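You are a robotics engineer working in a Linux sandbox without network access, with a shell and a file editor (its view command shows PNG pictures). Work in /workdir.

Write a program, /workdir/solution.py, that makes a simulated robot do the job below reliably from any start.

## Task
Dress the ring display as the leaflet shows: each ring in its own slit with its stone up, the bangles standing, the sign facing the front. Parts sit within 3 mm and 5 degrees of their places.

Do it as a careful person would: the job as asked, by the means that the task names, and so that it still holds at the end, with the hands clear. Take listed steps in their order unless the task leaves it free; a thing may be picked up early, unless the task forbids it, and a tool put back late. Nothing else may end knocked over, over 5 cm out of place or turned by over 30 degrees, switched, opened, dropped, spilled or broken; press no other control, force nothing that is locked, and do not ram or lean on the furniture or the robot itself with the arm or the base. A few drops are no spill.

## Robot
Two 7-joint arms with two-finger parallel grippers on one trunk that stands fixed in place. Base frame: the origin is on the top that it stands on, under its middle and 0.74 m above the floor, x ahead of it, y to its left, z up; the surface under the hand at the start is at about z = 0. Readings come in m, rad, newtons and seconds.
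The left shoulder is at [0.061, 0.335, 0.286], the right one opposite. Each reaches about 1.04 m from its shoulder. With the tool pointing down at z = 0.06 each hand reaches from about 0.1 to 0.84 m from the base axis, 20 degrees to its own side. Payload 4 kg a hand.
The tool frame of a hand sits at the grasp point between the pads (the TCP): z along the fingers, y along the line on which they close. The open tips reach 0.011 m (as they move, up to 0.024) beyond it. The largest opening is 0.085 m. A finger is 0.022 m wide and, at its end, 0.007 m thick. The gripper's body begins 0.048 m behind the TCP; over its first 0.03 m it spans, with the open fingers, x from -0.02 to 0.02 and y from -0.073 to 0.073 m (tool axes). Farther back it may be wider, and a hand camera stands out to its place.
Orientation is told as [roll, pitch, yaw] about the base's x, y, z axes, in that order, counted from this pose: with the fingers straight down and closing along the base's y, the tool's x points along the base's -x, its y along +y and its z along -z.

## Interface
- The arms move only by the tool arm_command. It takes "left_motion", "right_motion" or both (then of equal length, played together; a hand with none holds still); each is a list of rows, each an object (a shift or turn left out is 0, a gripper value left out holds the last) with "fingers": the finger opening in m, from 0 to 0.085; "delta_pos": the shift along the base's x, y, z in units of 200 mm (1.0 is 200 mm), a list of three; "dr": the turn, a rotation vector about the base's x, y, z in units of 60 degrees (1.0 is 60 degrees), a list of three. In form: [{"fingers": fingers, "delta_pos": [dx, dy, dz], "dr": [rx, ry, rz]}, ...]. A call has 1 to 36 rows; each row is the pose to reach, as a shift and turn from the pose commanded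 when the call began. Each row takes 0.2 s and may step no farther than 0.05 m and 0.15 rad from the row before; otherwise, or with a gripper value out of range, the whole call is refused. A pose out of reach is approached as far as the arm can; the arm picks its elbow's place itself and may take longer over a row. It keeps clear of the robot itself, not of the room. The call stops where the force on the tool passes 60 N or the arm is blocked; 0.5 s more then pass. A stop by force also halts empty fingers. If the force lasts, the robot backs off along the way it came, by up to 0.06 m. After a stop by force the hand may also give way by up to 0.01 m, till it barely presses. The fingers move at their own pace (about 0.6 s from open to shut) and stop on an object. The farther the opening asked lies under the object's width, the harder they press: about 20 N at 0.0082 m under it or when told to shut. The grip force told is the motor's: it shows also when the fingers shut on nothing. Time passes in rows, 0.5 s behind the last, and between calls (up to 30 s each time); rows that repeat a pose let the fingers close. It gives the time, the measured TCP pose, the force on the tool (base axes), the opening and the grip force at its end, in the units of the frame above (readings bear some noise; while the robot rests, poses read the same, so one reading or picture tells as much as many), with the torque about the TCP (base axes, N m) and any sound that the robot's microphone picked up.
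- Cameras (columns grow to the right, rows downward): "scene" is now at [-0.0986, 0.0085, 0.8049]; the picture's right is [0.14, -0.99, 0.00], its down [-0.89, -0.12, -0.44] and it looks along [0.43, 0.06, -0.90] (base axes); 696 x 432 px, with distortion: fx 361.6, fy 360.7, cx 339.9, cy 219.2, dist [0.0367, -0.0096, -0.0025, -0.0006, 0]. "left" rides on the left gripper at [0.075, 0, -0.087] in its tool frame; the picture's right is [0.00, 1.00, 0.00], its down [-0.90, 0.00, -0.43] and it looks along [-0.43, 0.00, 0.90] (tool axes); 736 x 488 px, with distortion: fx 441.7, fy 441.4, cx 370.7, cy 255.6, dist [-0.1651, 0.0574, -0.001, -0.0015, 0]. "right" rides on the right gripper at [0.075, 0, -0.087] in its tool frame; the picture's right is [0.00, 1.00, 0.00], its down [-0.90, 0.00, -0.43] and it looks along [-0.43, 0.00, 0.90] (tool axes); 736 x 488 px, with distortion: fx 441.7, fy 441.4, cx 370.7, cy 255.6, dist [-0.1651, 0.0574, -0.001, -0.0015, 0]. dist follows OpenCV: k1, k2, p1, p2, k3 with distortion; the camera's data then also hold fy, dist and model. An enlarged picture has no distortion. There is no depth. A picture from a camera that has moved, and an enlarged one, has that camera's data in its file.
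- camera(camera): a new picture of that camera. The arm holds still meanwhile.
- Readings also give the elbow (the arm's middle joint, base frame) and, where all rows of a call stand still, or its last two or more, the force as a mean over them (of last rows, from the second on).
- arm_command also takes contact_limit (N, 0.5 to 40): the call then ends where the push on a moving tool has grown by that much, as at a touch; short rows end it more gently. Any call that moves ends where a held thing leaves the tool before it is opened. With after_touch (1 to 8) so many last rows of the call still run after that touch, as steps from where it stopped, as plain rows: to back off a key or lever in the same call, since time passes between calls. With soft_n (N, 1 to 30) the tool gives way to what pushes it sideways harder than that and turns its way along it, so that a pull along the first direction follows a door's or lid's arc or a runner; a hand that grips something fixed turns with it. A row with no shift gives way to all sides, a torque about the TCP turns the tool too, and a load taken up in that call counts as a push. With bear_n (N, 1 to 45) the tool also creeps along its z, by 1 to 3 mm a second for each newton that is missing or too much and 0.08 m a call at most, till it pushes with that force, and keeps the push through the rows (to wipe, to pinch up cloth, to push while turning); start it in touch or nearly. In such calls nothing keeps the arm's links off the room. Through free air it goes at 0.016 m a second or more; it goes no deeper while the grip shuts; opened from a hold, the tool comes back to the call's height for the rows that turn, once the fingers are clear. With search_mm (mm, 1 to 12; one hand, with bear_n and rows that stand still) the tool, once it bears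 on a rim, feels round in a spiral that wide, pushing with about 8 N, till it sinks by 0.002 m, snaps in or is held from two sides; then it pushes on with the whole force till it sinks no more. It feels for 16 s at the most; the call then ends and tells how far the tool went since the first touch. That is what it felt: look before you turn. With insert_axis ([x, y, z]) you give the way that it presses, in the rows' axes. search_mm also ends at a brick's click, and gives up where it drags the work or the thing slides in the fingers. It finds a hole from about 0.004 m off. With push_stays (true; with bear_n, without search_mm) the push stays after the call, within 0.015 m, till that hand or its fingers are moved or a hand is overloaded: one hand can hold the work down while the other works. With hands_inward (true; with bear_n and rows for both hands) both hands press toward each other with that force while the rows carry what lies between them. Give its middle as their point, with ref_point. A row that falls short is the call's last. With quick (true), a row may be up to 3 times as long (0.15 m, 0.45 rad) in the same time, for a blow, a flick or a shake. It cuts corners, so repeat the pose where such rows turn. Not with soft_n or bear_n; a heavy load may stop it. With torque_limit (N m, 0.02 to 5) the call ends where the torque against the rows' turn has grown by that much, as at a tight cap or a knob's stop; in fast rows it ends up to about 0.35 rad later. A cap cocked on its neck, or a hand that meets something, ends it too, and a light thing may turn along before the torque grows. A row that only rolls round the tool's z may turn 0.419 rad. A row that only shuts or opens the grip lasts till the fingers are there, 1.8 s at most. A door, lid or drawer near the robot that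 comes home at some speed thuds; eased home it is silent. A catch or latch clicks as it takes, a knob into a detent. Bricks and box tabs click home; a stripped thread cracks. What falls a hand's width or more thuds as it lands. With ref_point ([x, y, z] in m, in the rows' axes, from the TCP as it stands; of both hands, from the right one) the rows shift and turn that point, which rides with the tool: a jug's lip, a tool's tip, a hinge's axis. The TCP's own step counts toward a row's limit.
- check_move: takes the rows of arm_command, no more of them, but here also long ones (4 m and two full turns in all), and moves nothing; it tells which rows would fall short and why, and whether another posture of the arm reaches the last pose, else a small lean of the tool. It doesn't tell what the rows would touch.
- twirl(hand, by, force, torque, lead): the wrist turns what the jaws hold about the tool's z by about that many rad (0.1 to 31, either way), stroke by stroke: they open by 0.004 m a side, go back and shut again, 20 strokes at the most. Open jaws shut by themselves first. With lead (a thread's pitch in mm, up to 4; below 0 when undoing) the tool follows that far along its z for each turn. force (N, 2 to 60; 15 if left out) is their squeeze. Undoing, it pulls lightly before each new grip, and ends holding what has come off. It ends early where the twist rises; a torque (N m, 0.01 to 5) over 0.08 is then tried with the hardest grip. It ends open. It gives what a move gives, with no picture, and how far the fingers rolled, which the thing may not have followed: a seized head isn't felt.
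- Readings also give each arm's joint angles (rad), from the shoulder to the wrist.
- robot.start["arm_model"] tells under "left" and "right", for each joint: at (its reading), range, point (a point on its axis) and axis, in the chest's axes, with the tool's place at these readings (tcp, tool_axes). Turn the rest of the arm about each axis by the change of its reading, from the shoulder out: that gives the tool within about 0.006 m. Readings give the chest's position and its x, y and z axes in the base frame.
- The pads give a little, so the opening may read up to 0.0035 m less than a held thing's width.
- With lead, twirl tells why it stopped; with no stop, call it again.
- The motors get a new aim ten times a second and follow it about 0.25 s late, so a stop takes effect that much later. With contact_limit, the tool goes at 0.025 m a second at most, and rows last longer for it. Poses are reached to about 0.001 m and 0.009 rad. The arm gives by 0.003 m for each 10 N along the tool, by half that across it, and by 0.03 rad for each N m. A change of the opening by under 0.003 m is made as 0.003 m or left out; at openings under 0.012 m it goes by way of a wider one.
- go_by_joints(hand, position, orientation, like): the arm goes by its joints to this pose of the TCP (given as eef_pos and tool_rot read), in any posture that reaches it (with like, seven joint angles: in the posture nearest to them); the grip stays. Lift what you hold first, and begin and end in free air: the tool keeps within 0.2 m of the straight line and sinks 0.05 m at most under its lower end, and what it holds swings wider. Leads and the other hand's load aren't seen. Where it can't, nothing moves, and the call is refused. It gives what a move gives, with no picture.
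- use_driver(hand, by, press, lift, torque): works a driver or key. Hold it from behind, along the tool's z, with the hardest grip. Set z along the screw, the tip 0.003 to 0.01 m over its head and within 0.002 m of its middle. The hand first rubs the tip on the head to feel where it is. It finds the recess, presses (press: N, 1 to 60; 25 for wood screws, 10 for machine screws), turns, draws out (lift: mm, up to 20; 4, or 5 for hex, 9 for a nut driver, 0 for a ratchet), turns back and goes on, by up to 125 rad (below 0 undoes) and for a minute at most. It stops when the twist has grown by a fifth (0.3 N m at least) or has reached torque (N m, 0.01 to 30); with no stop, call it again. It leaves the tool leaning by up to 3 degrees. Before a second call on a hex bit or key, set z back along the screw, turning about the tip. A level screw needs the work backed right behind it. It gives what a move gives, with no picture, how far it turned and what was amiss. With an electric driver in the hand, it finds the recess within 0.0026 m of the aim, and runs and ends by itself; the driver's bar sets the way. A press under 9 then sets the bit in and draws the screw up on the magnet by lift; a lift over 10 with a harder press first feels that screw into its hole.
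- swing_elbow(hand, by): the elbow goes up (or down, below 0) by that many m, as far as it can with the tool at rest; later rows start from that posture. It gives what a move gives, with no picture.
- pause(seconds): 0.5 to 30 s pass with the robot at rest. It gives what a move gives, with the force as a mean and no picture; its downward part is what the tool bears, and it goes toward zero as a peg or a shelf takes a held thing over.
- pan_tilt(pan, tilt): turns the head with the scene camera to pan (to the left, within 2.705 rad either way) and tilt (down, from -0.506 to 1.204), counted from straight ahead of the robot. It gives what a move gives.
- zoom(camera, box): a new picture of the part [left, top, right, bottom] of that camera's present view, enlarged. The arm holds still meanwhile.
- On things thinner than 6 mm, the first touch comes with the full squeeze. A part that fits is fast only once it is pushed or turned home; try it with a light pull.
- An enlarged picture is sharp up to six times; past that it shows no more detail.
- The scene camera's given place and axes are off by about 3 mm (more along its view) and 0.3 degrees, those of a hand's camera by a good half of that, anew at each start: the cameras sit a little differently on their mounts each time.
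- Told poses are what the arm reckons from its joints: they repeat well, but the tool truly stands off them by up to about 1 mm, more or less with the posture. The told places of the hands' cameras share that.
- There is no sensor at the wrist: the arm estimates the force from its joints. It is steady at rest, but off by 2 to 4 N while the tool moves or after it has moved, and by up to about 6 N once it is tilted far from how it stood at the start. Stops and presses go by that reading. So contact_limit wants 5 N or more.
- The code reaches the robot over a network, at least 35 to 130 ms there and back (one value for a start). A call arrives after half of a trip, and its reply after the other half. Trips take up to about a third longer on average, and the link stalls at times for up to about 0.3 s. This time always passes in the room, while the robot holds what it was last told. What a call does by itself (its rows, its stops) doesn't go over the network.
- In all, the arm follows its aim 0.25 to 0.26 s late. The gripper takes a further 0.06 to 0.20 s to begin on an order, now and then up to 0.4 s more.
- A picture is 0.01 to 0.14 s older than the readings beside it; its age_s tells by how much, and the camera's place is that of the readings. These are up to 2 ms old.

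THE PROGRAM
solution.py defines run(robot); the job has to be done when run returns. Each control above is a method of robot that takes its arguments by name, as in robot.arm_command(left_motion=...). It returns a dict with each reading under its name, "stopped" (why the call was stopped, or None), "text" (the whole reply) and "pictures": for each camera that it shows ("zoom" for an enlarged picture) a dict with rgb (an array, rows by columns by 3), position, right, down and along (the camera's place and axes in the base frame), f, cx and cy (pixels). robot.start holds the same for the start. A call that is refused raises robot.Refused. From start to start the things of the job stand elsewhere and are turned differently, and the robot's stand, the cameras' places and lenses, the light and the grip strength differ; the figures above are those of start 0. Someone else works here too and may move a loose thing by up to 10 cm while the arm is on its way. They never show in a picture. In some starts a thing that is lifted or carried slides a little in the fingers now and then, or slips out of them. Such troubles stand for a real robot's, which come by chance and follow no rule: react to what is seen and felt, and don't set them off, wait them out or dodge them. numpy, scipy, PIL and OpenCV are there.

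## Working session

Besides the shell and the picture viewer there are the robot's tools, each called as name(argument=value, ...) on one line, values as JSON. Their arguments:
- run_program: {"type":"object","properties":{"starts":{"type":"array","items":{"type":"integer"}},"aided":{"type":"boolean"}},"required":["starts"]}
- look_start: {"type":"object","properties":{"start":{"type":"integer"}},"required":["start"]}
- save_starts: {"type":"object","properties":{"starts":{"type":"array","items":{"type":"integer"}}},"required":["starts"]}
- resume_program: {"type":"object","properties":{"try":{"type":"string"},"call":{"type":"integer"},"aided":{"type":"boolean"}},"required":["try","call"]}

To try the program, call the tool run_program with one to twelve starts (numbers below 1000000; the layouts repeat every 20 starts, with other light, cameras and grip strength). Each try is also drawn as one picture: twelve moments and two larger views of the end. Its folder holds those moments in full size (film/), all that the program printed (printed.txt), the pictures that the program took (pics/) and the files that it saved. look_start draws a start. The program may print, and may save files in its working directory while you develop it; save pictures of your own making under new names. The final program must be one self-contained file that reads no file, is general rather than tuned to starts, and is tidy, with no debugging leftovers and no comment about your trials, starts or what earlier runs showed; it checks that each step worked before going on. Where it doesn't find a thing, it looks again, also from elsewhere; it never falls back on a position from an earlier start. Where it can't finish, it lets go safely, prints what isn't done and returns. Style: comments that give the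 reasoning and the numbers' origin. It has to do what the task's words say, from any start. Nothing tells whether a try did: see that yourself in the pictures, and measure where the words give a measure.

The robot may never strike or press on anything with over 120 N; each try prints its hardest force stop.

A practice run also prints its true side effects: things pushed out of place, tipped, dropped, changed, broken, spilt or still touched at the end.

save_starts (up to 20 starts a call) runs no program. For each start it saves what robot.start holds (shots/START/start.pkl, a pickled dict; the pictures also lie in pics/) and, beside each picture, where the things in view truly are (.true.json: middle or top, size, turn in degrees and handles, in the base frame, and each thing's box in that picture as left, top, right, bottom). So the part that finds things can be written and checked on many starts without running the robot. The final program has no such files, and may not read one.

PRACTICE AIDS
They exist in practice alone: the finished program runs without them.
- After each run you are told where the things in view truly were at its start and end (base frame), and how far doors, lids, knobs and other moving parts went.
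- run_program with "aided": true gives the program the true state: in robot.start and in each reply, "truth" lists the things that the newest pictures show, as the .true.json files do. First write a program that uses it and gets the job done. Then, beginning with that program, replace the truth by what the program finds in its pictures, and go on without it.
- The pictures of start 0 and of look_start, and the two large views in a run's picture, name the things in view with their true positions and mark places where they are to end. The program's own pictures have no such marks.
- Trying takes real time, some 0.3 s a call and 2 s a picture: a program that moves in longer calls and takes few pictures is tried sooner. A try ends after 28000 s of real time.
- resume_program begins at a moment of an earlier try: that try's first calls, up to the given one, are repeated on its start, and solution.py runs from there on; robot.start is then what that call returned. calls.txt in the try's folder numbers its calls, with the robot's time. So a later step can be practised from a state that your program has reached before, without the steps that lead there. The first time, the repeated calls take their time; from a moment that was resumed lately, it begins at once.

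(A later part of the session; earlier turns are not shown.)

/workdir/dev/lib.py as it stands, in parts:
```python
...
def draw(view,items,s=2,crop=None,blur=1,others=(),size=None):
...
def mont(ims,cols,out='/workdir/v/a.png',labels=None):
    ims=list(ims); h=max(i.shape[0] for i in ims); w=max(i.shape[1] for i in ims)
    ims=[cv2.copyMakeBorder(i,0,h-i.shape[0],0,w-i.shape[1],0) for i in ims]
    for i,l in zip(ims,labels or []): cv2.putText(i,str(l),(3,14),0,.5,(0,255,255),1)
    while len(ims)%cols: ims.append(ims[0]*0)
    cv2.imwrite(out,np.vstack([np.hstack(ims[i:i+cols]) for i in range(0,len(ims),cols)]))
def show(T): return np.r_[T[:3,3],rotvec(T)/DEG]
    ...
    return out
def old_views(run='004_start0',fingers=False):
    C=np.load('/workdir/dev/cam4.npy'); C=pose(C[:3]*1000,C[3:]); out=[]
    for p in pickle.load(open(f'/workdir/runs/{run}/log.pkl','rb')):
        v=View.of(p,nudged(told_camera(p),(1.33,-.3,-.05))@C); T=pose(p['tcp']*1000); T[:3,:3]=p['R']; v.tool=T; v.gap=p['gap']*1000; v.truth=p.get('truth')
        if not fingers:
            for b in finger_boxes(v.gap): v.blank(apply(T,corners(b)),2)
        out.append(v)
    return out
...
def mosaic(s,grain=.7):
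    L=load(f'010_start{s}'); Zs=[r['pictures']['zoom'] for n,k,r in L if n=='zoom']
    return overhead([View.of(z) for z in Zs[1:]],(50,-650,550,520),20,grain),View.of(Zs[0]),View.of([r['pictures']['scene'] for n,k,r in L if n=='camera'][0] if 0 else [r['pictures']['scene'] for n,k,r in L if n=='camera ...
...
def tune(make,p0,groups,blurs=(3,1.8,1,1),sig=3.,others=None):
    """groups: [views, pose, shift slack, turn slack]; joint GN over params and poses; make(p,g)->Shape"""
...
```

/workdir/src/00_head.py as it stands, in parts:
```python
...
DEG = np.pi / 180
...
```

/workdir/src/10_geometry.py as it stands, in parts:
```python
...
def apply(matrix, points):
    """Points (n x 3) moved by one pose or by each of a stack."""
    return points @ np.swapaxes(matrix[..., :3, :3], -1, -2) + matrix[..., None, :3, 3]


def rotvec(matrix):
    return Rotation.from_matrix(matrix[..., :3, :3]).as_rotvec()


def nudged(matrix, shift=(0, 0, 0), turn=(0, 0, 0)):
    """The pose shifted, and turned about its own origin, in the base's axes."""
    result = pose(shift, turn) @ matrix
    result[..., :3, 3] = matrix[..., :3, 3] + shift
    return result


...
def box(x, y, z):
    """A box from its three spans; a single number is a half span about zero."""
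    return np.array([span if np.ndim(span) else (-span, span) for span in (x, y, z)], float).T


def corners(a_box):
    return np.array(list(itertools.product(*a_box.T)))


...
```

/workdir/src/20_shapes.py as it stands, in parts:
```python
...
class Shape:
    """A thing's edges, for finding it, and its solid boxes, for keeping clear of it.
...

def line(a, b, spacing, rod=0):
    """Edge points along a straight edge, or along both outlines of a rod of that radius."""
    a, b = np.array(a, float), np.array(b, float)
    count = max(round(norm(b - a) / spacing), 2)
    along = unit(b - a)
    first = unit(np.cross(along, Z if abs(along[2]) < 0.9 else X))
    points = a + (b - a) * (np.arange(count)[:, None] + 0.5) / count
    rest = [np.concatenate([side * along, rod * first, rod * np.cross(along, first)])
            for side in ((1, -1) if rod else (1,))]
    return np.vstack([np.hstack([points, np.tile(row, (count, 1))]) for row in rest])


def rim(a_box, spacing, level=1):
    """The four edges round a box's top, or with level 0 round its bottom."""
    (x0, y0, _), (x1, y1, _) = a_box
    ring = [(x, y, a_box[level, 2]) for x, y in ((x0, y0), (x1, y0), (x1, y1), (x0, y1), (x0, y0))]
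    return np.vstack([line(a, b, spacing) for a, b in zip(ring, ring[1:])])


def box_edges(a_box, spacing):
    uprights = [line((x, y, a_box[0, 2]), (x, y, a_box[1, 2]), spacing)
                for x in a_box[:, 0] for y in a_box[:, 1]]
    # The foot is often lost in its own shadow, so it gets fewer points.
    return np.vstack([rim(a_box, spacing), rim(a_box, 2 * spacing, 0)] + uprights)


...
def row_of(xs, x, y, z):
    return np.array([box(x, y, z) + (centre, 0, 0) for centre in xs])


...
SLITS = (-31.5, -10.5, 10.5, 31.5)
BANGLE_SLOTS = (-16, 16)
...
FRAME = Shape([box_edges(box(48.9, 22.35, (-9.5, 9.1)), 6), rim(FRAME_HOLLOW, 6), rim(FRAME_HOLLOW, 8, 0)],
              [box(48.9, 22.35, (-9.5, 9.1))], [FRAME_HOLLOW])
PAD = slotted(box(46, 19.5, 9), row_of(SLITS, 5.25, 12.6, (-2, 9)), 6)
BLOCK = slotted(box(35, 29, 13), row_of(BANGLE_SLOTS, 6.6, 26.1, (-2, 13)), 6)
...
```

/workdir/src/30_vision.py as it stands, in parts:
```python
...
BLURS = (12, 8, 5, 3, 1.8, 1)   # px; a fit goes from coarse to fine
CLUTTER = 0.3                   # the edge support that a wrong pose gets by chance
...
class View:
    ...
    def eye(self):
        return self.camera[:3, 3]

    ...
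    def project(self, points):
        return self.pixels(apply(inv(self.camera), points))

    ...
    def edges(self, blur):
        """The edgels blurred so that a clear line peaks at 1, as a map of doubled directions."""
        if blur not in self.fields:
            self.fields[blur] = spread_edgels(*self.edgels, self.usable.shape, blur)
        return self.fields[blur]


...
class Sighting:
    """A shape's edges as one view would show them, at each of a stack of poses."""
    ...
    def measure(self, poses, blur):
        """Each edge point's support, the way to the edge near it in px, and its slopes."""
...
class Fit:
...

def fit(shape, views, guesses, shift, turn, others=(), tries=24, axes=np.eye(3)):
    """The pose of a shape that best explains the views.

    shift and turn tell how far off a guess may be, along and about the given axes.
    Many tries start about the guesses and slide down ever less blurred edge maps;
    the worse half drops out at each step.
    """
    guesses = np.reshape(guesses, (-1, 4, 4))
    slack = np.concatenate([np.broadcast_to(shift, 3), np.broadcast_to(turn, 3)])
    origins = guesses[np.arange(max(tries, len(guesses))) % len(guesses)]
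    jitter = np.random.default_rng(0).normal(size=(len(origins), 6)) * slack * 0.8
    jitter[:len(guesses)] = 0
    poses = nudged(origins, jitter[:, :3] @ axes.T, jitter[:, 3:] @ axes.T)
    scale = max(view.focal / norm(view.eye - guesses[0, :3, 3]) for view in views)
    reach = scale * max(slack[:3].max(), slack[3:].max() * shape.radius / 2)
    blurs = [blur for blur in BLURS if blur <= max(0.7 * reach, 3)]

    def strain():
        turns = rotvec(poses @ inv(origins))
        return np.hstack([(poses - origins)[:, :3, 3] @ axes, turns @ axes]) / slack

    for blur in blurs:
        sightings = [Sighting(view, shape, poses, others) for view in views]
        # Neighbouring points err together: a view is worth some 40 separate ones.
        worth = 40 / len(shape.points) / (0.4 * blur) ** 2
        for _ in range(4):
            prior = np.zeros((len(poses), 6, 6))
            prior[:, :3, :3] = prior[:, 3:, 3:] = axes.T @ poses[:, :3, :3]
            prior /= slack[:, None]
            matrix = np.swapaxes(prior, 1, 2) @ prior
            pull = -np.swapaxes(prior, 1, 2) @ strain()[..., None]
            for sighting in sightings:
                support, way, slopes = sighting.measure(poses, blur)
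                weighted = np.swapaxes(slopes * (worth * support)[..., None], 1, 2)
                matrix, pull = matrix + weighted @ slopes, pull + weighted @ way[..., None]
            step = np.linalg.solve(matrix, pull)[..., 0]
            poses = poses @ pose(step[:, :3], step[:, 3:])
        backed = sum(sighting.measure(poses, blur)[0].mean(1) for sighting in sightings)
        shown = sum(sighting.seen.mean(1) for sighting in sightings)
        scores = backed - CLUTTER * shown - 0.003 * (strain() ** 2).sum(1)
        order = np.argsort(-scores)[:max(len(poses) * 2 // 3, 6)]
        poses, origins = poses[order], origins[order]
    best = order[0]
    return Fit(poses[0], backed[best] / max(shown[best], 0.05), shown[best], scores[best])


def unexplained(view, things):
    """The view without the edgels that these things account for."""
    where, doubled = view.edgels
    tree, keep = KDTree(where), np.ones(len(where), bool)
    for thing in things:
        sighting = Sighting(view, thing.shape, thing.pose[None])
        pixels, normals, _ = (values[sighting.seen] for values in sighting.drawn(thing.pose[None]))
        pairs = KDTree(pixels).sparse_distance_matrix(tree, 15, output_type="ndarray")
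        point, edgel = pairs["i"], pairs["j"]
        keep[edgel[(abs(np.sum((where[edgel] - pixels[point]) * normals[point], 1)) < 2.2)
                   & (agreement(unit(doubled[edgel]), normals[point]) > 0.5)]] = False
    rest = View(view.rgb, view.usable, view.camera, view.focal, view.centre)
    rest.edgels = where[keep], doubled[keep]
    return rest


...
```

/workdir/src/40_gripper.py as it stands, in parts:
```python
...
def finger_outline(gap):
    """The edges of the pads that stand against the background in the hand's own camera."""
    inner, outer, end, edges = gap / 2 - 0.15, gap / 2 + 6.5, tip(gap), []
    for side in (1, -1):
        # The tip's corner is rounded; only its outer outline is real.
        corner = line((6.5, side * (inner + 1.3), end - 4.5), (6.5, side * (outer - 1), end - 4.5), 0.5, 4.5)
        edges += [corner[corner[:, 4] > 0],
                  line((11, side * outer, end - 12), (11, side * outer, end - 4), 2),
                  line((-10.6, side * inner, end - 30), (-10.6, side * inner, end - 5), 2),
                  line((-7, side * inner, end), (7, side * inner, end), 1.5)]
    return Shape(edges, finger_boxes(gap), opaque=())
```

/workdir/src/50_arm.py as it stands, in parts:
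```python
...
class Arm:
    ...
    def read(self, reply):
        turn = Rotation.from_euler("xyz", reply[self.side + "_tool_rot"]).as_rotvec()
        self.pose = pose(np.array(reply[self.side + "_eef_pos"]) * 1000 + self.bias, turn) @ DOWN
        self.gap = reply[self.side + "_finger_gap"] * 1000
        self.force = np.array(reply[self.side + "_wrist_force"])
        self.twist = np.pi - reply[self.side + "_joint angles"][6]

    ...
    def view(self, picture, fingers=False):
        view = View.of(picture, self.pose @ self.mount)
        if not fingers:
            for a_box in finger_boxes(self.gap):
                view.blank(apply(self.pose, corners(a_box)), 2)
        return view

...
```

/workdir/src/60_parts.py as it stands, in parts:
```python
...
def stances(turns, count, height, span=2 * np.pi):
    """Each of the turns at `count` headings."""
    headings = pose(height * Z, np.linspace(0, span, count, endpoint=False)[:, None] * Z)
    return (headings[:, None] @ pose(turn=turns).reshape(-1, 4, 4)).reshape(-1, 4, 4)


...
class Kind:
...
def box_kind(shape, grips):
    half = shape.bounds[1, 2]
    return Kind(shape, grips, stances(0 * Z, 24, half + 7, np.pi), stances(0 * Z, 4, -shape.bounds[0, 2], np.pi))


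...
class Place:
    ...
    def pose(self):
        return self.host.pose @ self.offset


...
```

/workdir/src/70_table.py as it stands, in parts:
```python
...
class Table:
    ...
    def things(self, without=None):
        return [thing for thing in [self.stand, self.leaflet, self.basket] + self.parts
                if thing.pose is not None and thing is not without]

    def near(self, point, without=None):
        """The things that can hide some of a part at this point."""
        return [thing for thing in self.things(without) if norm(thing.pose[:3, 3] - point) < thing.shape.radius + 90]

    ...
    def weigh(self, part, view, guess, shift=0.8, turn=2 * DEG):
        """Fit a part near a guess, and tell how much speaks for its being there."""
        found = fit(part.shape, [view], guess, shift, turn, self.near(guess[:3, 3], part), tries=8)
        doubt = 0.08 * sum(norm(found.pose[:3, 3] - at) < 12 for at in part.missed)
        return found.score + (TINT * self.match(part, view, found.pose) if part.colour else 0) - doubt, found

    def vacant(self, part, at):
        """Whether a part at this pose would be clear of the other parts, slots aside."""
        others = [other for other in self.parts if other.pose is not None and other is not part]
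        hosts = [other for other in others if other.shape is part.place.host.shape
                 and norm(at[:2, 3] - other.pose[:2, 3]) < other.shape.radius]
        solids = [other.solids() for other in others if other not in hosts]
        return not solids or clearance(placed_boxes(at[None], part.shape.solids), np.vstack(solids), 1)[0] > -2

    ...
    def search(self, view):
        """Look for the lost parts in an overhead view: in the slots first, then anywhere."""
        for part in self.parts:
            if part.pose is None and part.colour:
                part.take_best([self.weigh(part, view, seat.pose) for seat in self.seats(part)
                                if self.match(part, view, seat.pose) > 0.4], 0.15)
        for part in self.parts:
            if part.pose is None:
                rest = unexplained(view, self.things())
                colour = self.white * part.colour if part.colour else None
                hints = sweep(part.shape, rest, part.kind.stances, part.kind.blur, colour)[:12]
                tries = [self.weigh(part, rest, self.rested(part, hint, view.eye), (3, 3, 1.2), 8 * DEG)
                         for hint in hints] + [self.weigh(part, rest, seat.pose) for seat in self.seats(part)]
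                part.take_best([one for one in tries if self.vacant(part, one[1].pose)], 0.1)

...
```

```bash
cd /workdir/dev && cat >> t15.py <<'E'
    for p in T.parts:
        if p.pose is None:
            for e,P in log[p]: print('%.2f'%e,show(P),T.vacant(p,P))
            print([x for x in tr if 'pad' in x['name']])
E
python t15.py 29 | tail -16
```

```text
29 [221.12 -95.96  24.1    0.     0.     0.14] [217. 196. 160.] t 9.1
    frame [ 2  4 -2] tilt 0/0 ev 0.34/0.10; frame [ 3  5 -2] tilt 6/0 ev 0.31/0.10; pad [2 3 1] tilt 8/7 ev 0.27/0.04; pad LOST; orange ring [0 0 0] tilt 3/-1 ev 0.28/-1.00; red ring [ 3  5 -1] tilt 2/1 ev 0.28/-1.00; pink ring [4 4 0] tilt 5/1 ev 0.28/-1.00; pearl ring [4 4 0] tilt 4/1 ev 0.37/-1.00; black ring [4 4 0] tilt 4/1 ev 0.36/-1.00; purple ring [ 3  4 -1] tilt 3/1 ev 0.28/-1.00; green ring [0 0 0] tilt 4/-1 ev 0.29/-1.00; blue ring [4 4 0] tilt 4/1 ev 0.28/-1.00; block [ 4  4 -2] tilt 0/0 ev 0.27/0.00; gold bangle [ 3  5 -1] tilt 2/0 ev 0.41/-1.00; silver bangle [ 3  5 -1] tilt 2/0 ev 0.49/-1.00; sign [2 4 0] tilt 3/3 ev 0.24/0.11
0.04 [326.47 109.17  15.73  -2.54  -4.78  85.65] True
-0.09 [ 339.07 -397.7    16.02  -15.85   -2.62   86.07] False
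-0.03 [331.17  66.23  15.83  -5.78   4.73  84.72] True
-0.11 [295.25  80.03  36.12   6.9    6.12   0.85] True
-0.04 [353.61 -71.08  25.96   6.96   8.86  89.73] False
-0.12 [285.58  80.8   36.3    4.07   1.64   0.24] True
-0.14 [218.99 261.7   38.63   4.94 -12.29  63.75] False
-0.09 [ 372.58 -135.21   16.37   -4.27   -7.98   91.11] True
-0.06 [353.52 -46.95  25.89  -1.82  16.46  80.53] False
-0.19 [138.9  204.75  20.82  -1.88   0.97  -2.27] True
-0.21 [244.43  84.28  20.88  -0.6   -7.95 172.07] True
[{'name': 'slotted ring pad', 'centre': [0.33, 0.104, 0.018], 'size': [0.039, 0.092, 0.018], 'yaw': 175.0, 'tilt': 0, 'foot_top_z': [0.009, 0.027], 'box': [289, 173, 321, 187]}, {'name': 'slotted ring pad', 'centre': [0.238, 0.274, 0.015], 'size': [0.039, 0.092, 0.018], 'yaw': -29.0, 'tilt': 7, 'foot_top_z': [0.0, 0.03], 'box': [232, 196, 265, 220]}]
```

```bash
cd /workdir && python - <<'E'
t=open('src/70_table.py').read()
t=t.replace("rest = unexplained(view, self.things())","rest = unexplained(view, [other for other in self.parts if other.pose is not None])").replace("one[1].pose)], 0.1)","one[1].pose)], 0.13)")
t=t.replace("self.near(guess[:3, 3], part), tries=8)","self.near(guess[:3, 3], part), tries=12)")
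open('src/70_table.py','w').write(t)
E
cd dev; python t15.py | sed 's/[a-z]* ring \[[^;]*-1.00;//g'
```

```text
24 [ 271.44 -101.4    24.1    -0.     -0.      0.03] [200. 175. 138.] t 11.9
    frame [ 4 -1 -2] tilt 5/0 ev 0.38/0.18; frame [ 3 -1 -2] tilt 1/0 ev 0.35/0.18; pad [ 4 -1 -1] tilt 0/0 ev 0.34/0.02; pad [ 4 -1 -2] tilt 1/0 ev 0.23/0.02;   pink ring [ 3 -2 -1] tilt 80/80 ev 0.46/0.27;      block [ 4 -2 -2] tilt 0/0 ev 0.27/0.07; gold bangle [ 3 -1 -1] tilt 1/0 ev 0.48/-1.00; silver bangle [ 3 -1 -1] tilt 2/0 ev 0.50/-1.00; sign [ 3 -1  0] tilt 3/3 ev 0.25/0.16
25 [268.6    1.36  24.1    0.     0.     0.06] [184. 157. 121.] t 12.1
    frame [ 1  1 -1] tilt 9/9 ev 0.28/0.18; frame [ 1  1 -2] tilt 0/0 ev 0.24/0.18; pad [ 1  2 -2] tilt 1/0 ev 0.34/0.00; pad [ 1  2 -2] tilt 1/0 ev 0.25/0.00;        blue ring [ 1  2 -1] tilt 75/80 ev 0.31/0.23; block [ 1  1 -2] tilt 0/0 ev 0.32/0.08; gold bangle [ 0  2 -1] tilt 1/0 ev 0.52/-1.00; silver bangle [ 0  2 -1] tilt 2/0 ev 0.53/-1.00; sign [0 1 0] tilt 4/3 ev 0.26/0.23
29 [221.12 -95.96  24.1    0.     0.     0.14] [217. 196. 160.] t 10.2
    frame [ 2  4 -2] tilt 0/0 ev 0.34/0.12; frame [ 3  5 -3] tilt 7/0 ev 0.33/0.12; pad [2 3 1] tilt 8/7 ev 0.27/0.11; pad LOST;         block [ 4  4 -2] tilt 0/0 ev 0.27/0.05; gold bangle [ 3  5 -1] tilt 2/0 ev 0.41/-1.00; silver bangle [ 3  5 -1] tilt 2/0 ev 0.49/-1.00; sign [3 4 0] tilt 3/3 ev 0.29/0.20
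0.11 [326.43 109.22  15.67   1.42  -1.34  86.36] True
-0.07 [ 341.27 -402.08   16.45   -9.32    7.56   84.03] False
-0.01 [331.34  66.19  15.82  -5.63   4.02  84.86] True
-0.05 [352.78 -69.37  26.17  -3.82 -13.36  93.28] False
-0.01 [133.41 -53.15  32.25 -16.72  -9.26  88.2 ] True
-0.04 [ 149.44 -266.26   50.67   -3.07    7.85   -2.2 ] False
0.01 [ 268.65 -166.47   43.44    2.78    8.88   87.64] True
-0.03 [ 131.69 -270.47   51.19    4.43   -2.77   91.24] True
-0.03 [ 166.47 -266.05   50.59   -2.2    -1.8     0.82] True
-0.02 [352.51 -52.69  26.37 -12.92  -5.38  87.6 ] False
-0.02 [133.3  -62.55  32.28 -17.    -8.11  88.01] True
-0.00 [ 179.56 -327.26   52.2    -7.35   -2.1     1.02] True
-0.19 [138.9  204.75  20.83  -1.9    0.98  -2.27] True
-0.21 [244.69  84.35  20.77  -0.99  -8.86 171.99] True
[{'name': 'slotted ring pad', 'centre': [0.33, 0.104, 0.018], 'size': [0.039, 0.092, 0.018], 'yaw': 175.0, 'tilt': 0, 'foot_top_z': [0.009, 0.027], 'box': [289, 173, 321, 187]}, {'name': 'slotted ring pad', 'centre': [0.238, 0.274, 0.015], 'size': [0.039, 0.092, 0.018], 'yaw': -29.0, 'tilt': 7, 'foot_top_z': [0.0, 0.03], 'box': [232, 196, 265, 220]}]
31 [265.94  54.28  24.1    0.     0.    -0.12] [210. 190. 156.] t 10.0
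    frame [-1  4 -2] tilt 5/0 ev 0.46/0.17; frame [-3  3  0] tilt 8/7 ev 0.27/0.17; pad [-2  4  0] tilt 9/8 ev 0.20/0.02; pad LOST;         block [-3  3 -1] tilt 11/11 ev 0.21/0.12; gold bangle [-3  5 -1] tilt 1/0 ev 0.39/-1.00; silver bangle [-3  5 -1] tilt 1/0 ev 0.46/-1.00; sign [-3  4  0] tilt 4/3 ev 0.26/0.18
-0.01 [412.02 232.81  16.19 -10.4   -0.22  67.17] True
-0.01 [ 195.6  -126.23   50.64   -7.72   -7.6     0.44] False
-0.05 [ 170.16 -149.88   51.     -5.7   -12.3    90.52] True
-0.03 [ 196.24 -183.45   53.06    7.07  -13.78    3.97] False
-0.04 [305.54 -22.47  43.13   5.44   6.43  89.42] True
-0.00 [ 409.78 -223.07   15.87    4.57    8.11  166.89] False
-0.03 [ 196.42 -183.53   52.87    6.97  -13.85    3.95] False
-0.06 [ 418.43 -249.19   15.58   11.41    3.76   81.8 ] False
0.02 [ 344.57 -137.9    15.79   -0.34    4.21   -0.84] False
0.00 [407.81 108.07  15.73   5.92  -2.39  93.43] True
-0.04 [201.37 138.65  32.64 -11.58 -20.91  89.61] True
-0.05 [244.27 132.13  32.39   7.72  -6.86  -0.58] True
-0.19 [175.69 245.5   20.66  -4.18  -2.29  55.11] True
-0.21 [428.53 371.24  19.61   8.88   2.62 153.86] True
[{'name': 'slotted ring pad', 'centre': [0.414, 0.228, 0.017], 'size': [0.039, 0.092, 0.018], 'yaw': -24.0, 'tilt': 13, 'foot_top_z': [0.0, 0.034], 'box': [352, 206, 378, 230]}, {'name': 'slotted ring pad', 'centre': [0.27, 0.414, 0.016], 'size': [0.039, 0.092, 0.018], 'yaw': -21.0, 'tilt': 8, 'foot_top_z': [0.0, 0.032], 'box': [285, 214, 310, 238]}]
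34 [269.5   -0.24  24.1    0.     0.    -0.18] [217. 189. 162.] t 11.8
    frame [ 3  0 -2] tilt 0/0 ev 0.39/0.18; frame [ 1 -1  0] tilt 9/9 ev 0.36/0.18; pad [ 2  0 -2] tilt 0/0 ev 0.23/-0.02; pad [ 2 -1  0] tilt 8/9 ev 0.21/-0.02;       green ring [1 0 0] tilt 36/32 ev 0.36/0.35;  block [ 1 -1 -2] tilt 0/0 ev 0.16/0.07; gold bangle [ 0  0 -1] tilt 1/0 ev 0.46/-1.00; silver bangle [ 0  0 -1] tilt 2/0 ev 0.46/-1.00; sign [ 1 -1  0] tilt 4/4 ev 0.24/0.19
38 [269.6    1.5   24.1    0.    -0.    -0.03] [228. 199. 154.] t 9.8
    frame [ 2  1 -2] tilt 1/0 ev 0.35/0.21; frame [ 2  2 -2] tilt 0/0 ev 0.33/0.21; pad [0 2 1] tilt 14/15 ev 0.36/0.16; pad [ 2  2 -2] tilt 1/0 ev 0.29/0.16;         block [ 2  1 -2] tilt 0/0 ev 0.36/0.08; gold bangle [ 1  2 -1] tilt 1/0 ev 0.48/-1.00; silver bangle [ 1  2 -1] tilt 2/0 ev 0.48/-1.00; sign [1 1 0] tilt 4/3 ev 0.29/0.22
```

```bash
cd /workdir && python - <<'E'
v=open('src/30_vision.py').read()
a=v.index('def fit('); b=v.index('def unexplained(')
v=v[:a]+'''def fit(shape, views, guesses, shift, turn, others=(), tries=24, axes=np.eye(3)):
    """The pose of a shape that best explains the views.

    shift and turn tell how far off a guess may be, along and about the given axes.
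    Many tries start about the guesses and slide down ever less blurred edge maps. Blur
    merges neighbouring edges, so at each step the worse tries start anew near the better.
    """
    guesses = np.reshape(guesses, (-1, 4, 4))
    slack = np.concatenate([np.broadcast_to(shift, 3), np.broadcast_to(turn, 3)])
    scale = max(view.focal / norm(view.eye - guesses[0, :3, 3]) for view in views)
    reach = scale * max(slack[:3].max(), slack[3:].max() * shape.radius / 2)
    blurs = [blur for blur in BLURS if blur <= max(0.7 * reach, 3)]
    random = np.random.default_rng(0)
    poses = origins = guesses

    def strain():
        turns = rotvec(poses @ inv(origins))
        return np.hstack([(poses - origins)[:, :3, 3] @ axes, turns @ axes]) / slack

    for blur in blurs:
        which = np.arange(max(tries, len(poses))) % len(poses)
        jitter = random.normal(size=(len(which), 6)) * slack * min(0.9, 2.5 * blur / reach)
        jitter[:len(poses)] = 0
        poses, origins = nudged(poses[which], jitter[:, :3] @ axes.T, jitter[:, 3:] @ axes.T), origins[which]
        sightings = [Sighting(view, shape, poses, others) for view in views]
        # Neighbouring points err together: a view is worth some 40 separate ones.
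        worth = 40 / len(shape.points) / (0.4 * blur) ** 2
        for _ in range(4):
            prior = np.zeros((len(poses), 6, 6))
            prior[:, :3, :3] = prior[:, 3:, 3:] = axes.T @ poses[:, :3, :3]
            prior /= slack[:, None]
            matrix = np.swapaxes(prior, 1, 2) @ prior
            pull = -np.swapaxes(prior, 1, 2) @ strain()[..., None]
            for sighting in sightings:
                support, way, slopes = sighting.measure(poses, blur)
                weighted = np.swapaxes(slopes * (worth * support)[..., None], 1, 2)
                matrix, pull = matrix + weighted @ slopes, pull + weighted @ way[..., None]
            step = np.linalg.solve(matrix, pull)[..., 0]
            poses = poses @ pose(step[:, :3], step[:, 3:])
        backed = sum(sighting.measure(poses, blur)[0].mean(1) for sighting in sightings)
        shown = sum(sighting.seen.mean(1) for sighting in sightings)
        scores = backed - CLUTTER * shown - 0.003 * (strain() ** 2).sum(1)
        # Tries that have met count once.
        order = np.argsort(-scores)
        marks = apply(poses[order], corners(shape.bounds))
        met = norm(marks[:, None] - marks, axis=3).max(2) < 0.5 * blur / scale
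        order = order[~np.tril(met, -1).any(1)][:len(poses) // 2]
        poses, origins = poses[order], origins[order]
    best = order[0]
    return Fit(poses[0], backed[best] / max(shown[best], 0.05), shown[best], scores[best])


'''+v[b:]
open('src/30_vision.py','w').write(v)
t=open('src/70_table.py').read()
t=t.replace("self.near(guess[:3, 3], part), tries=12)","self.near(guess[:3, 3], part), tries=16)").replace("(3, 3, 1.2), 8 * DEG","(4, 4, 1.5), 8 * DEG")
open('src/70_table.py','w').write(t)
E
cd dev; python t15.py | sed 's/[a-z]* ring \[[^;]*-1.00;//g'
```

```text
24 [ 271.45 -101.4    24.1    -0.     -0.      0.04] [200. 175. 138.] t 13.4
    frame [ 4 -1 -2] tilt 5/0 ev 0.38/0.18; frame [ 3 -1 -2] tilt 1/0 ev 0.35/0.18; pad [ 3 -2 -1] tilt 2/0 ev 0.35/0.03; pad [ 4 -1 -2] tilt 1/0 ev 0.23/0.03;   pink ring [ 3 -2 -1] tilt 82/80 ev 0.47/0.27;      block [ 4 -2 -2] tilt 0/0 ev 0.27/0.07; gold bangle [ 3 -1 -1] tilt 1/0 ev 0.48/-1.00; silver bangle [ 3 -1 -1] tilt 2/0 ev 0.48/-1.00; sign [ 3 -1  0] tilt 3/3 ev 0.26/0.18
25 [268.6    1.36  24.1    0.     0.     0.05] [184. 157. 121.] t 13.8
    frame [ 1  1 -1] tilt 9/9 ev 0.28/0.18; frame [ 1  1 -2] tilt 1/0 ev 0.24/0.18; pad [ 1  2 -2] tilt 2/0 ev 0.34/0.00; pad [ 1  2 -2] tilt 1/0 ev 0.25/0.02;        blue ring [ 1  1 -1] tilt 80/80 ev 0.35/0.23; block [ 1  1 -2] tilt 0/0 ev 0.32/0.09; gold bangle [ 0  2 -1] tilt 1/0 ev 0.52/-1.00; silver bangle [ 0  2 -1] tilt 2/0 ev 0.52/-1.00; sign [0 1 0] tilt 4/3 ev 0.26/0.22
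29 [221.12 -95.95  24.1    0.     0.     0.14] [217. 196. 160.] t 11.8
    frame [ 3  4 -2] tilt 1/0 ev 0.35/0.12; frame [ 2  4 -2] tilt 0/0 ev 0.34/0.12; pad [2 4 1] tilt 8/7 ev 0.27/0.01; pad [ 3  5 -2] tilt 2/0 ev 0.24/0.01;         block [ 4  4 -2] tilt 0/0 ev 0.27/0.06; gold bangle [ 3  5 -1] tilt 2/0 ev 0.41/-1.00; silver bangle [ 3  5 -1] tilt 2/0 ev 0.49/-1.00; sign [3 4 0] tilt 3/3 ev 0.30/0.20
31 [265.95  54.28  24.1    0.     0.    -0.12] [210. 190. 156.] t 11.4
    frame [-1  4 -2] tilt 5/0 ev 0.46/0.18; frame [-2  3  0] tilt 8/7 ev 0.28/0.18; pad [-2  4  0] tilt 9/8 ev 0.20/0.02; pad LOST;         block [-3  3 -2] tilt 11/11 ev 0.23/0.10; gold bangle [-3  5 -1] tilt 1/0 ev 0.40/-1.00; silver bangle [-3  5 -1] tilt 1/0 ev 0.46/-1.00; sign [-3  4  0] tilt 4/3 ev 0.26/0.18
-0.01 [411.96 232.68  16.3  -10.52  -0.46  67.24] True
-0.02 [ 195.68 -126.3    50.58   -7.93   -7.54    0.46] False
-0.05 [ 170.21 -149.82   51.07   -5.29  -12.58   90.61] True
-0.04 [ 196.41 -183.69   52.2     6.9   -13.4     3.83] False
-0.04 [305.54 -22.47  43.12   5.44   6.43  89.41] True
-0.01 [ 409.79 -223.03   15.99    4.39    8.03  166.88] False
-0.06 [ 197.   -183.61   52.74    6.75  -10.98    3.07] False
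-0.05 [ 418.18 -250.1    15.62   10.04    5.26   80.13] False
0.02 [ 344.57 -137.88   15.8    -0.31    4.21   -0.79] False
-0.00 [407.86 107.65  15.66  -2.6    6.09  85.82] True
-0.03 [201.2  138.45  32.76 -10.87 -20.15  90.18] True
-0.05 [244.24 132.11  32.46   7.75  -6.86  -0.56] True
-0.19 [175.34 245.68  20.76  -3.25  -2.04  54.5 ] True
-0.21 [428.29 370.49  18.52   7.28   2.65 154.95] True
[{'name': 'slotted ring pad', 'centre': [0.414, 0.228, 0.017], 'size': [0.039, 0.092, 0.018], 'yaw': -24.0, 'tilt': 13, 'foot_top_z': [0.0, 0.034], 'box': [352, 206, 378, 230]}, {'name': 'slotted ring pad', 'centre': [0.27, 0.414, 0.016], 'size': [0.039, 0.092, 0.018], 'yaw': -21.0, 'tilt': 8, 'foot_top_z': [0.0, 0.032], 'box': [285, 214, 310, 238]}]
34 [269.51  -0.24  24.1    0.     0.    -0.18] [217. 189. 162.] t 13.6
    frame [ 3  0 -2] tilt 0/0 ev 0.40/0.13; frame [ 2  2 -2] tilt 15/9 ev 0.37/0.13; pad [ 2  0 -1] tilt 3/0 ev 0.23/-0.02; pad [ 2 -2  0] tilt 8/9 ev 0.21/-0.02;       green ring [1 0 0] tilt 36/32 ev 0.39/0.34;  block [ 1 -1 -2] tilt 0/0 ev 0.16/0.09; gold bangle [ 0  0 -1] tilt 1/0 ev 0.45/-1.00; silver bangle [ 0  0 -1] tilt 2/0 ev 0.46/-1.00; sign [ 1 -1  0] tilt 4/4 ev 0.24/0.19
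38 [269.6    1.5   24.1    0.    -0.    -0.03] [228. 199. 154.] t 11.5
    frame [ 2  1 -1] tilt 1/0 ev 0.35/0.18; frame [ 2  1 -2] tilt 0/0 ev 0.33/0.18; pad [1 2 0] tilt 14/15 ev 0.33/0.18; pad [ 2  2 -2] tilt 1/0 ev 0.29/0.18;         block [ 2  1 -2] tilt 0/0 ev 0.36/0.08; gold bangle [ 1  2 -1] tilt 1/0 ev 0.48/-1.00; silver bangle [ 1  2 -1] tilt 2/0 ev 0.47/-1.00; sign [1 1 0] tilt 4/3 ev 0.29/0.22
```

```bash
cd /workdir && python - <<'E'
p=open('src/60_parts.py').read()
p=p.replace('''    half = shape.bounds[1, 2]
    return Kind(shape, grips, stances(0 * Z, 24, half + 7, np.pi), stances(0 * Z, 4, -shape.bounds[0, 2], np.pi))
''','''    """Such parts lie level, or tilted across the board's edge."""
    half = -shape.bounds[0, 2]
    return Kind(shape, grips, stances(np.array([-13, 0, 13])[:, None] * DEG * X, 30, half + 7, np.pi),
                stances(0 * Z, 4, half, np.pi))
''')
open('src/60_parts.py','w').write(p)
E
cd dev; python t15.py | sed 's/[a-z]* ring \[[^;]*-1.00;//g;s/gold bangle.*sign/sign/'
```

```text
24 [ 271.45 -101.4    24.1    -0.     -0.      0.04] [200. 175. 138.] t 17.0
    frame [ 4  0 -3] tilt 5/0 ev 0.38/0.18; frame [ 2 -2  2] tilt 2/0 ev 0.34/0.18; pad [ 2 -2  2] tilt 0/0 ev 0.33/0.13; pad LOST;   pink ring [ 3 -2 -1] tilt 82/80 ev 0.47/0.27;      block [ 4 -2 -2] tilt 0/0 ev 0.27/0.09; sign [ 3 -1  0] tilt 3/3 ev 0.26/0.18
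0.13 [383.11  94.3   20.28  -2.89  -2.61  75.01] True
-0.01 [ 205.   -273.86   49.14  -21.48   -1.05    0.19] True
-0.02 [375.18  65.85  21.01   0.53   0.55  75.15] True
-0.02 [ 351.96 -404.29   20.54    2.2     0.55  179.39] False
0.00 [402.74 -48.69  31.98  -3.78   6.76  84.58] False
0.03 [ 204.36 -333.68   49.93   -8.66    1.     -0.35] False
-0.02 [ 255.88 -580.77   11.6   -11.61  -23.94   90.83] True
-0.01 [ 255.84 -583.75   11.59  -10.31  -25.02   91.23] True
0.04 [ 310.68 -170.8    46.86   10.83   19.73   84.35] True
-0.03 [ 177.9  -316.27   49.1   -13.1   -16.86   89.51] True
-0.06 [401.82 -68.46  31.96 -18.59 -14.36  86.85] False
-0.03 [ 179.75 -301.     39.16   -8.35   -7.75   89.85] True
-0.16 [233.76  87.24  19.82   7.68   1.3   -0.14] True
-0.17 [184.83 209.33  24.68  -1.2    0.77 131.17] True
[{'name': 'slotted ring pad', 'centre': [0.382, 0.096, 0.018], 'size': [0.039, 0.092, 0.018], 'yaw': -15.0, 'tilt': 0, 'foot_top_z': [0.009, 0.027], 'box': [260, 177, 297, 197]}, {'name': 'slotted ring pad', 'centre': [0.339, 0.245, 0.018], 'size': [0.039, 0.092, 0.018], 'yaw': 30.0, 'tilt': 0, 'foot_top_z': [0.009, 0.027], 'box': [201, 191, 242, 223]}]
25 [268.6    1.36  24.1    0.     0.     0.05] [184. 157. 121.] t 16.8
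    frame [ 1  1 -2] tilt 1/0 ev 0.24/0.15; frame [  15 -107   15] tilt 3/0 ev 0.18/0.15; pad [ 1  2 -2] tilt 2/0 ev 0.34/0.03; pad [ 1  2 -2] tilt 1/0 ev 0.25/0.03;        blue ring [ 1  1 -1] tilt 80/80 ev 0.35/0.23; block [ 1  1 -2] tilt 0/0 ev 0.32/0.04; sign [0 1 0] tilt 4/3 ev 0.26/0.20
29 [221.12 -95.95  24.1    0.     0.     0.14] [217. 196. 160.] t 14.9
    frame [1 5 1] tilt 8/0 ev 0.35/0.13; frame [ 2  4 -2] tilt 0/0 ev 0.34/0.13; pad [2 3 1] tilt 8/7 ev 0.27/0.04; pad [1 4 2] tilt 1/0 ev 0.24/0.04;         block [ 4  4 -2] tilt 0/0 ev 0.27/0.07; sign [3 4 0] tilt 3/3 ev 0.30/0.20
31 [265.95  54.28  24.1    0.     0.    -0.12] [210. 190. 156.] t 14.7
    frame [-3  3  2] tilt 5/0 ev 0.46/0.18; frame [-2  4 -1] tilt 8/7 ev 0.28/0.18; pad [-4  3  2] tilt 13/13 ev 0.19/0.02; pad [-1  5  0] tilt 7/8 ev 0.18/0.02;         block [-3  3 -1] tilt 11/11 ev 0.23/0.13; sign [-3  4  0] tilt 4/3 ev 0.26/0.18
34 [269.51  -0.24  24.1    0.     0.    -0.18] [217. 189. 162.] t 17.1
    frame [1 0 1] tilt 6/0 ev 0.42/0.14; frame [0 1 3] tilt 14/9 ev 0.35/0.14; pad [ 0 -1  3] tilt 3/0 ev 0.26/0.02; pad [ 1 -2  1] tilt 9/9 ev 0.19/0.02;       green ring [1 0 0] tilt 36/32 ev 0.39/0.34;  block [-3  1  4] tilt 1/0 ev 0.15/0.08; sign [ 1 -1  0] tilt 4/4 ev 0.24/0.19
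38 [269.6    1.5   24.1    0.    -0.    -0.03] [228. 199. 154.] t 14.5
    frame [ 2  1 -2] tilt 1/0 ev 0.35/0.20; frame [ 2  2 -2] tilt 0/0 ev 0.33/0.20; pad [1 2 0] tilt 14/15 ev 0.37/0.18; pad [ 2  2 -2] tilt 1/0 ev 0.29/0.18;         block [ 2  1 -2] tilt 0/0 ev 0.36/0.04; sign [1 1 0] tilt 4/3 ev 0.29/0.22
```

```bash
cd /workdir/dev && cat > t16.py <<'E'
from lib import *
m,z,sc=mosaic(24); ims=[]
G=pose((384,96,21),Z*75*DEG); f=fit(PAD,[m],G,3,4*DEG,tries=200); print(show(f.pose),f.quality)
ims.append(draw(m,[(PAD,f.pose)],crop=12,size=560))
e=m.edges(1); u=m.project(f.pose[None,:3,3])[0].astype(int); g=norm(e,axis=2)[u[1]-84:u[1]+84,u[0]-84:u[0]+84]; ims.append(cv2.resize(cv2.cvtColor((g*190).astype(np.uint8),8),(560,560)))
G=pose((232,90,22),Z*0*DEG); f=fit(FRAME,[m],G,3,4*DEG,tries=200); print(show(f.pose),f.quality)
ims.append(draw(m,[(FRAME,f.pose)],crop=12,size=560))
m,z,sc=mosaic(34)
G=pose((394,-340,24),Z*0*DEG); f=fit(BLOCK,[m],G@pose(turn=Z*np.arange(0,3.2,.2)[:,None]),3,4*DEG,tries=200); print(show(f.pose),f.quality)
ims.append(draw(m,[(BLOCK,f.pose)],crop=12,size=560))
V=old_views('004_start0'); 
for i,v in enumerate(V): print(i,show(v.tool)[:3],[t['name'] for t in v.truth or [] if 'pad' in t['name'] or 'frame' in t['name'] or 'block' in t['name']])
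mont(ims,2)
E
python t16.py
```

```text
[382.81  95.07  21.65   0.04  -0.5   75.17] 0.5953632833216259
[231.29  89.93  20.96   4.65  -0.1    0.31] 0.7570716015809609
[ 392.34 -338.98   22.57    0.2     0.18   -1.64] 0.5594591081439095
0 [284.4  -0.2 149.8] []
1 [278.3  14.1 150.5] []
2 [264.8  20.4 150.1] []
3 [250.2  14.1 150.4] []
4 [244.6  -0.3 149.8] []
5 [250.7 -14.6 150.4] []
6 [249.9  30.3  90.2] []
7 [249.7 -60.4  90.4] []
8 [259.7  30.1 109.7] []
9 [234.8  -0.2  70.1] []
10 [234.8  -0.2  70. ] []
11 [234.8  -0.2  70. ] []
12 [234.8  -0.2  70. ] []
13 [234.8  -0.2  70. ] []
14 [234.9  -0.2  70. ] []
15 [234.9  -0.2  70. ] []
16 [340.3 -59.6 130.7] []
17 [ 249.7 -216.9  129.8] []
18 [ 249.2 -217.4   70.6] []
19 [ 209.2 -185.2   59.9] []
20 [ 209.2 -185.2   59.9] []
21 [ 239.4 -199.5   79.9] []
22 [ 219.4 -217.   110. ] []
23 [ 339.6 -250.   139.3] []
24 [ 349.6 -230.   140. ] []
25 [ 380.  -249.7  139.5] []
26 [ 379.1 -319.7  100.1] []
27 [389.1  41.4 119.8] []
28 [383.5 302.3  79.8] []
29 [383.9 319.3  37.4] []
30 [378.4 319.9  69.3] []
31 [290.  189.7  89.4] []
32 [290.4 190.3  89.8] []
```

View /workdir/v/a.png

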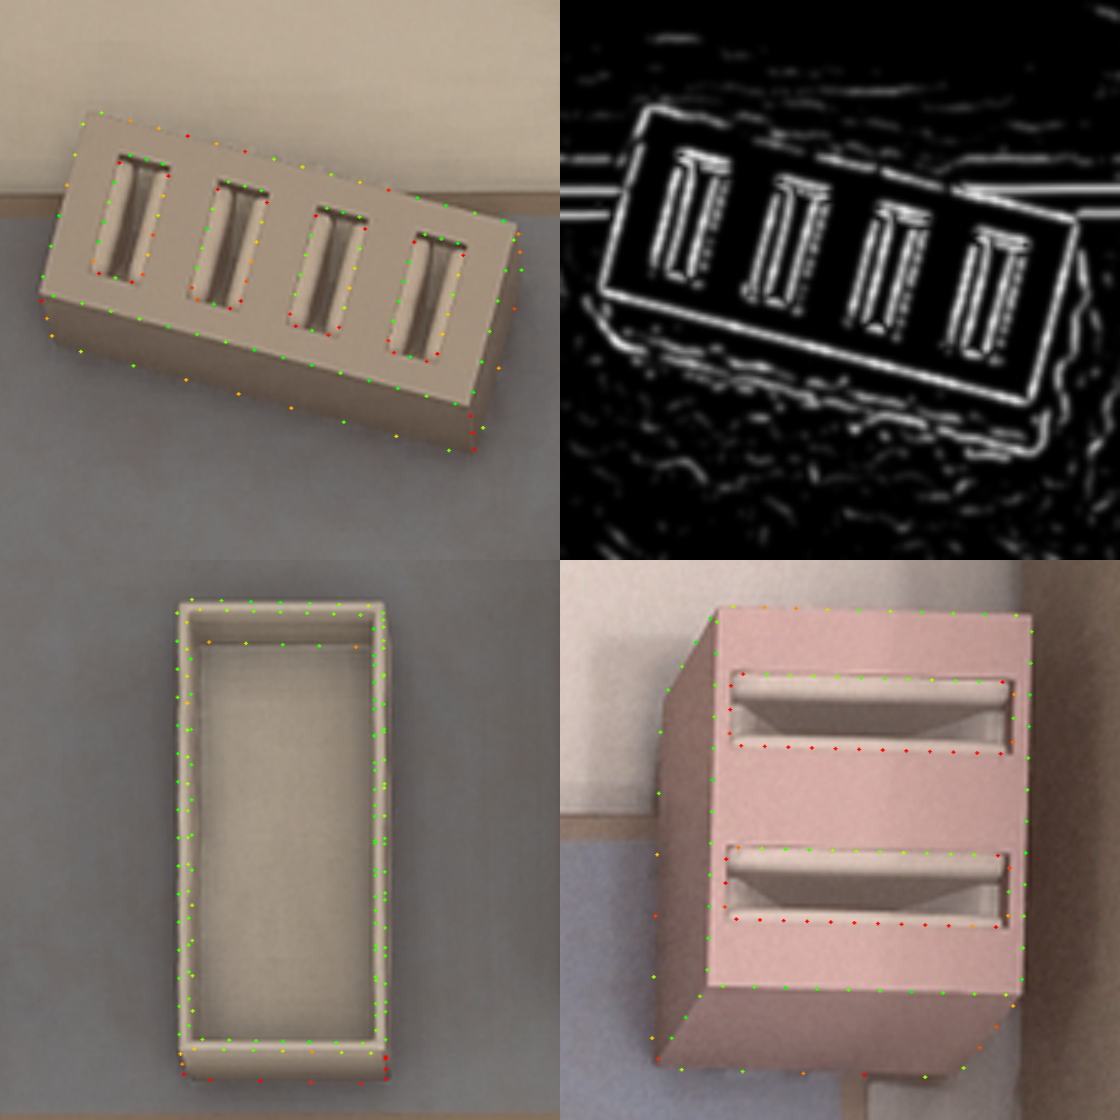

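```bash
cd /workdir && python - <<'E'
s=open('src/20_shapes.py').read()
s=s.replace('''def line(a, b, spacing, rod=0):
    """Edge points along a straight edge, or along both outlines of a rod of that radius."""''','''def line(a, b, spacing, rod=0):
    """Edge points along a straight edge, or along the right-hand outline of a rod of that radius."""''')
s=s.replace('''    rest = [np.concatenate([side * along, rod * first, rod * np.cross(along, first)])
            for side in ((1, -1) if rod else (1,))]
    return np.vstack([np.hstack([points, np.tile(row, (count, 1))]) for row in rest])
''','''    return np.hstack([points, np.tile([*along, *rod * first, *rod * np.cross(along, first)], (count, 1))])
''').replace("right-hand outline","left-hand outline")
open('src/20_shapes.py','w').write(s)
g=open('src/40_gripper.py').read()
g=g.replace('''        corner = line((6.5, side * (inner + 1.3), end - 4.5), (6.5, side * (outer - 1), end - 4.5), 0.5, 4.5)
        edges += [corner[corner[:, 4] > 0],
''','''        right, left = sorted((side * (inner + 1.3), side * (outer - 1)))
        edges += [line((6.5, right, end - 4.5), (6.5, left, end - 4.5), 0.5, 4.5),
''').replace("The tip's corner is rounded; only its outer outline is real.","The tip's corner is rounded.")
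open('src/40_gripper.py','w').write(g)
E
cat > dev/t17.py <<'E'
from lib import *
def mk(body,xs,hx,hy,sp):
    def f(p,g):
        top=body[1,2]; slots=row_of(xs,hx,hy,(-2,top))
        E=[box_edges(body,sp)]+[rim(s,sp) for s in slots]+[line((x+s*p.c,-s*(hy-2),top-p.d),(x+s*p.c,s*(hy-2),top-p.d),sp*.7,p.r) for x in xs for s in (1,-1)]
        return Shape(E,[body],slots)
    return f
V=old_views('004_start0'); G=[];B=[]
for i,T in ((28,pose((378,318,18))),(30,pose((378,318,18))),(27,pose((413,147,17)))):
    f=fit(PAD,[V[i]],T@pose(turn=Z*np.arange(0,3.1,.15)[:,None]),3,6*DEG,tries=200); print(i,show(f.pose),f.quality,f.coverage); G.append([[V[i]],f.pose,.3,.01])
for i in (26,25):
    f=fit(BLOCK,[V[i]],pose((390,-321,22),Z*np.arange(0,3.1,.15)[:,None]),3,6*DEG,tries=200); print(i,show(f.pose),f.quality,f.coverage); B.append([[V[i]],f.pose,.3,.01])
for s,P,Q in ((24,[(384,96,21),(340,244,20)],(354,-413,24)),(25,[(263,272,20),(349,192,20)],(370,-323,24)),(34,[(360,219,20)],(394,-340,24)),(38,[(324,322,25),(421,-77,25)],(386,-311,30))):
    m=mosaic(s)[0]
    for c in P: f=fit(PAD,[m],pose(c,Z*np.arange(0,3.1,.15)[:,None]),3,8*DEG,tries=200); G.append([[m],f.pose,.5,.02])
    f=fit(BLOCK,[m],pose(Q,Z*np.arange(0,3.1,.15)[:,None]),3,8*DEG,tries=200); B.append([[m],f.pose,.5,.02])
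mp=mk(box(46,19.5,9),SLITS,5.25,12.6,6); mb=mk(box(35,29,13),BANGLE_SLOTS,6.6,26.1,6)
for c in (3.3,3.8): p,T=tune(mp,dict(c=c,d=2,r=1.8),G,blurs=(3,1.8,1,1),sig=1)
for c in (4.4,5): q,U=tune(mb,dict(c=c,d=2,r=1.8),B,blurs=(3,1.8,1,1),sig=1)
mont([draw(G[i][0][0],[(mp(p,0),T[i])],crop=12,size=500) for i in (0,1,3)]+[draw(B[i][0][0],[(mb(q,0),U[i])],crop=12,size=500) for i in (0,1,4)],3)
E
cd dev; python t17.py
```

```text
28 [378.02 317.77  17.4   -0.12  -0.48  85.95] 0.6825278700484779 0.8648648648648649
30 [378.12 318.12  17.71  -0.17  -0.86  87.39] 0.6634288459684905 0.831081081081081
27 [413.13 147.33  15.7    5.37  10.13  54.9 ] 0.5784529998012923 0.9054054054054054
26 [ 389.9  -321.39   20.8    -0.43    0.1   135.87] 0.6231002509490786 0.8943661971830986
25 [ 389.75 -321.11   20.94   -0.2    -0.27  135.96] 0.6441607258864112 0.823943661971831
c=3.13(0.13) d=1.31(0.05) r=0.87(0.12) | q 0.73
c=3.13(0.13) d=1.31(0.05) r=0.87(0.12) | q 0.73
c=4.77(0.28) d=1.49(0.06) r=1.01(0.25) | q 0.73
c=4.77(0.28) d=1.49(0.06) r=1.01(0.25) | q 0.73
```

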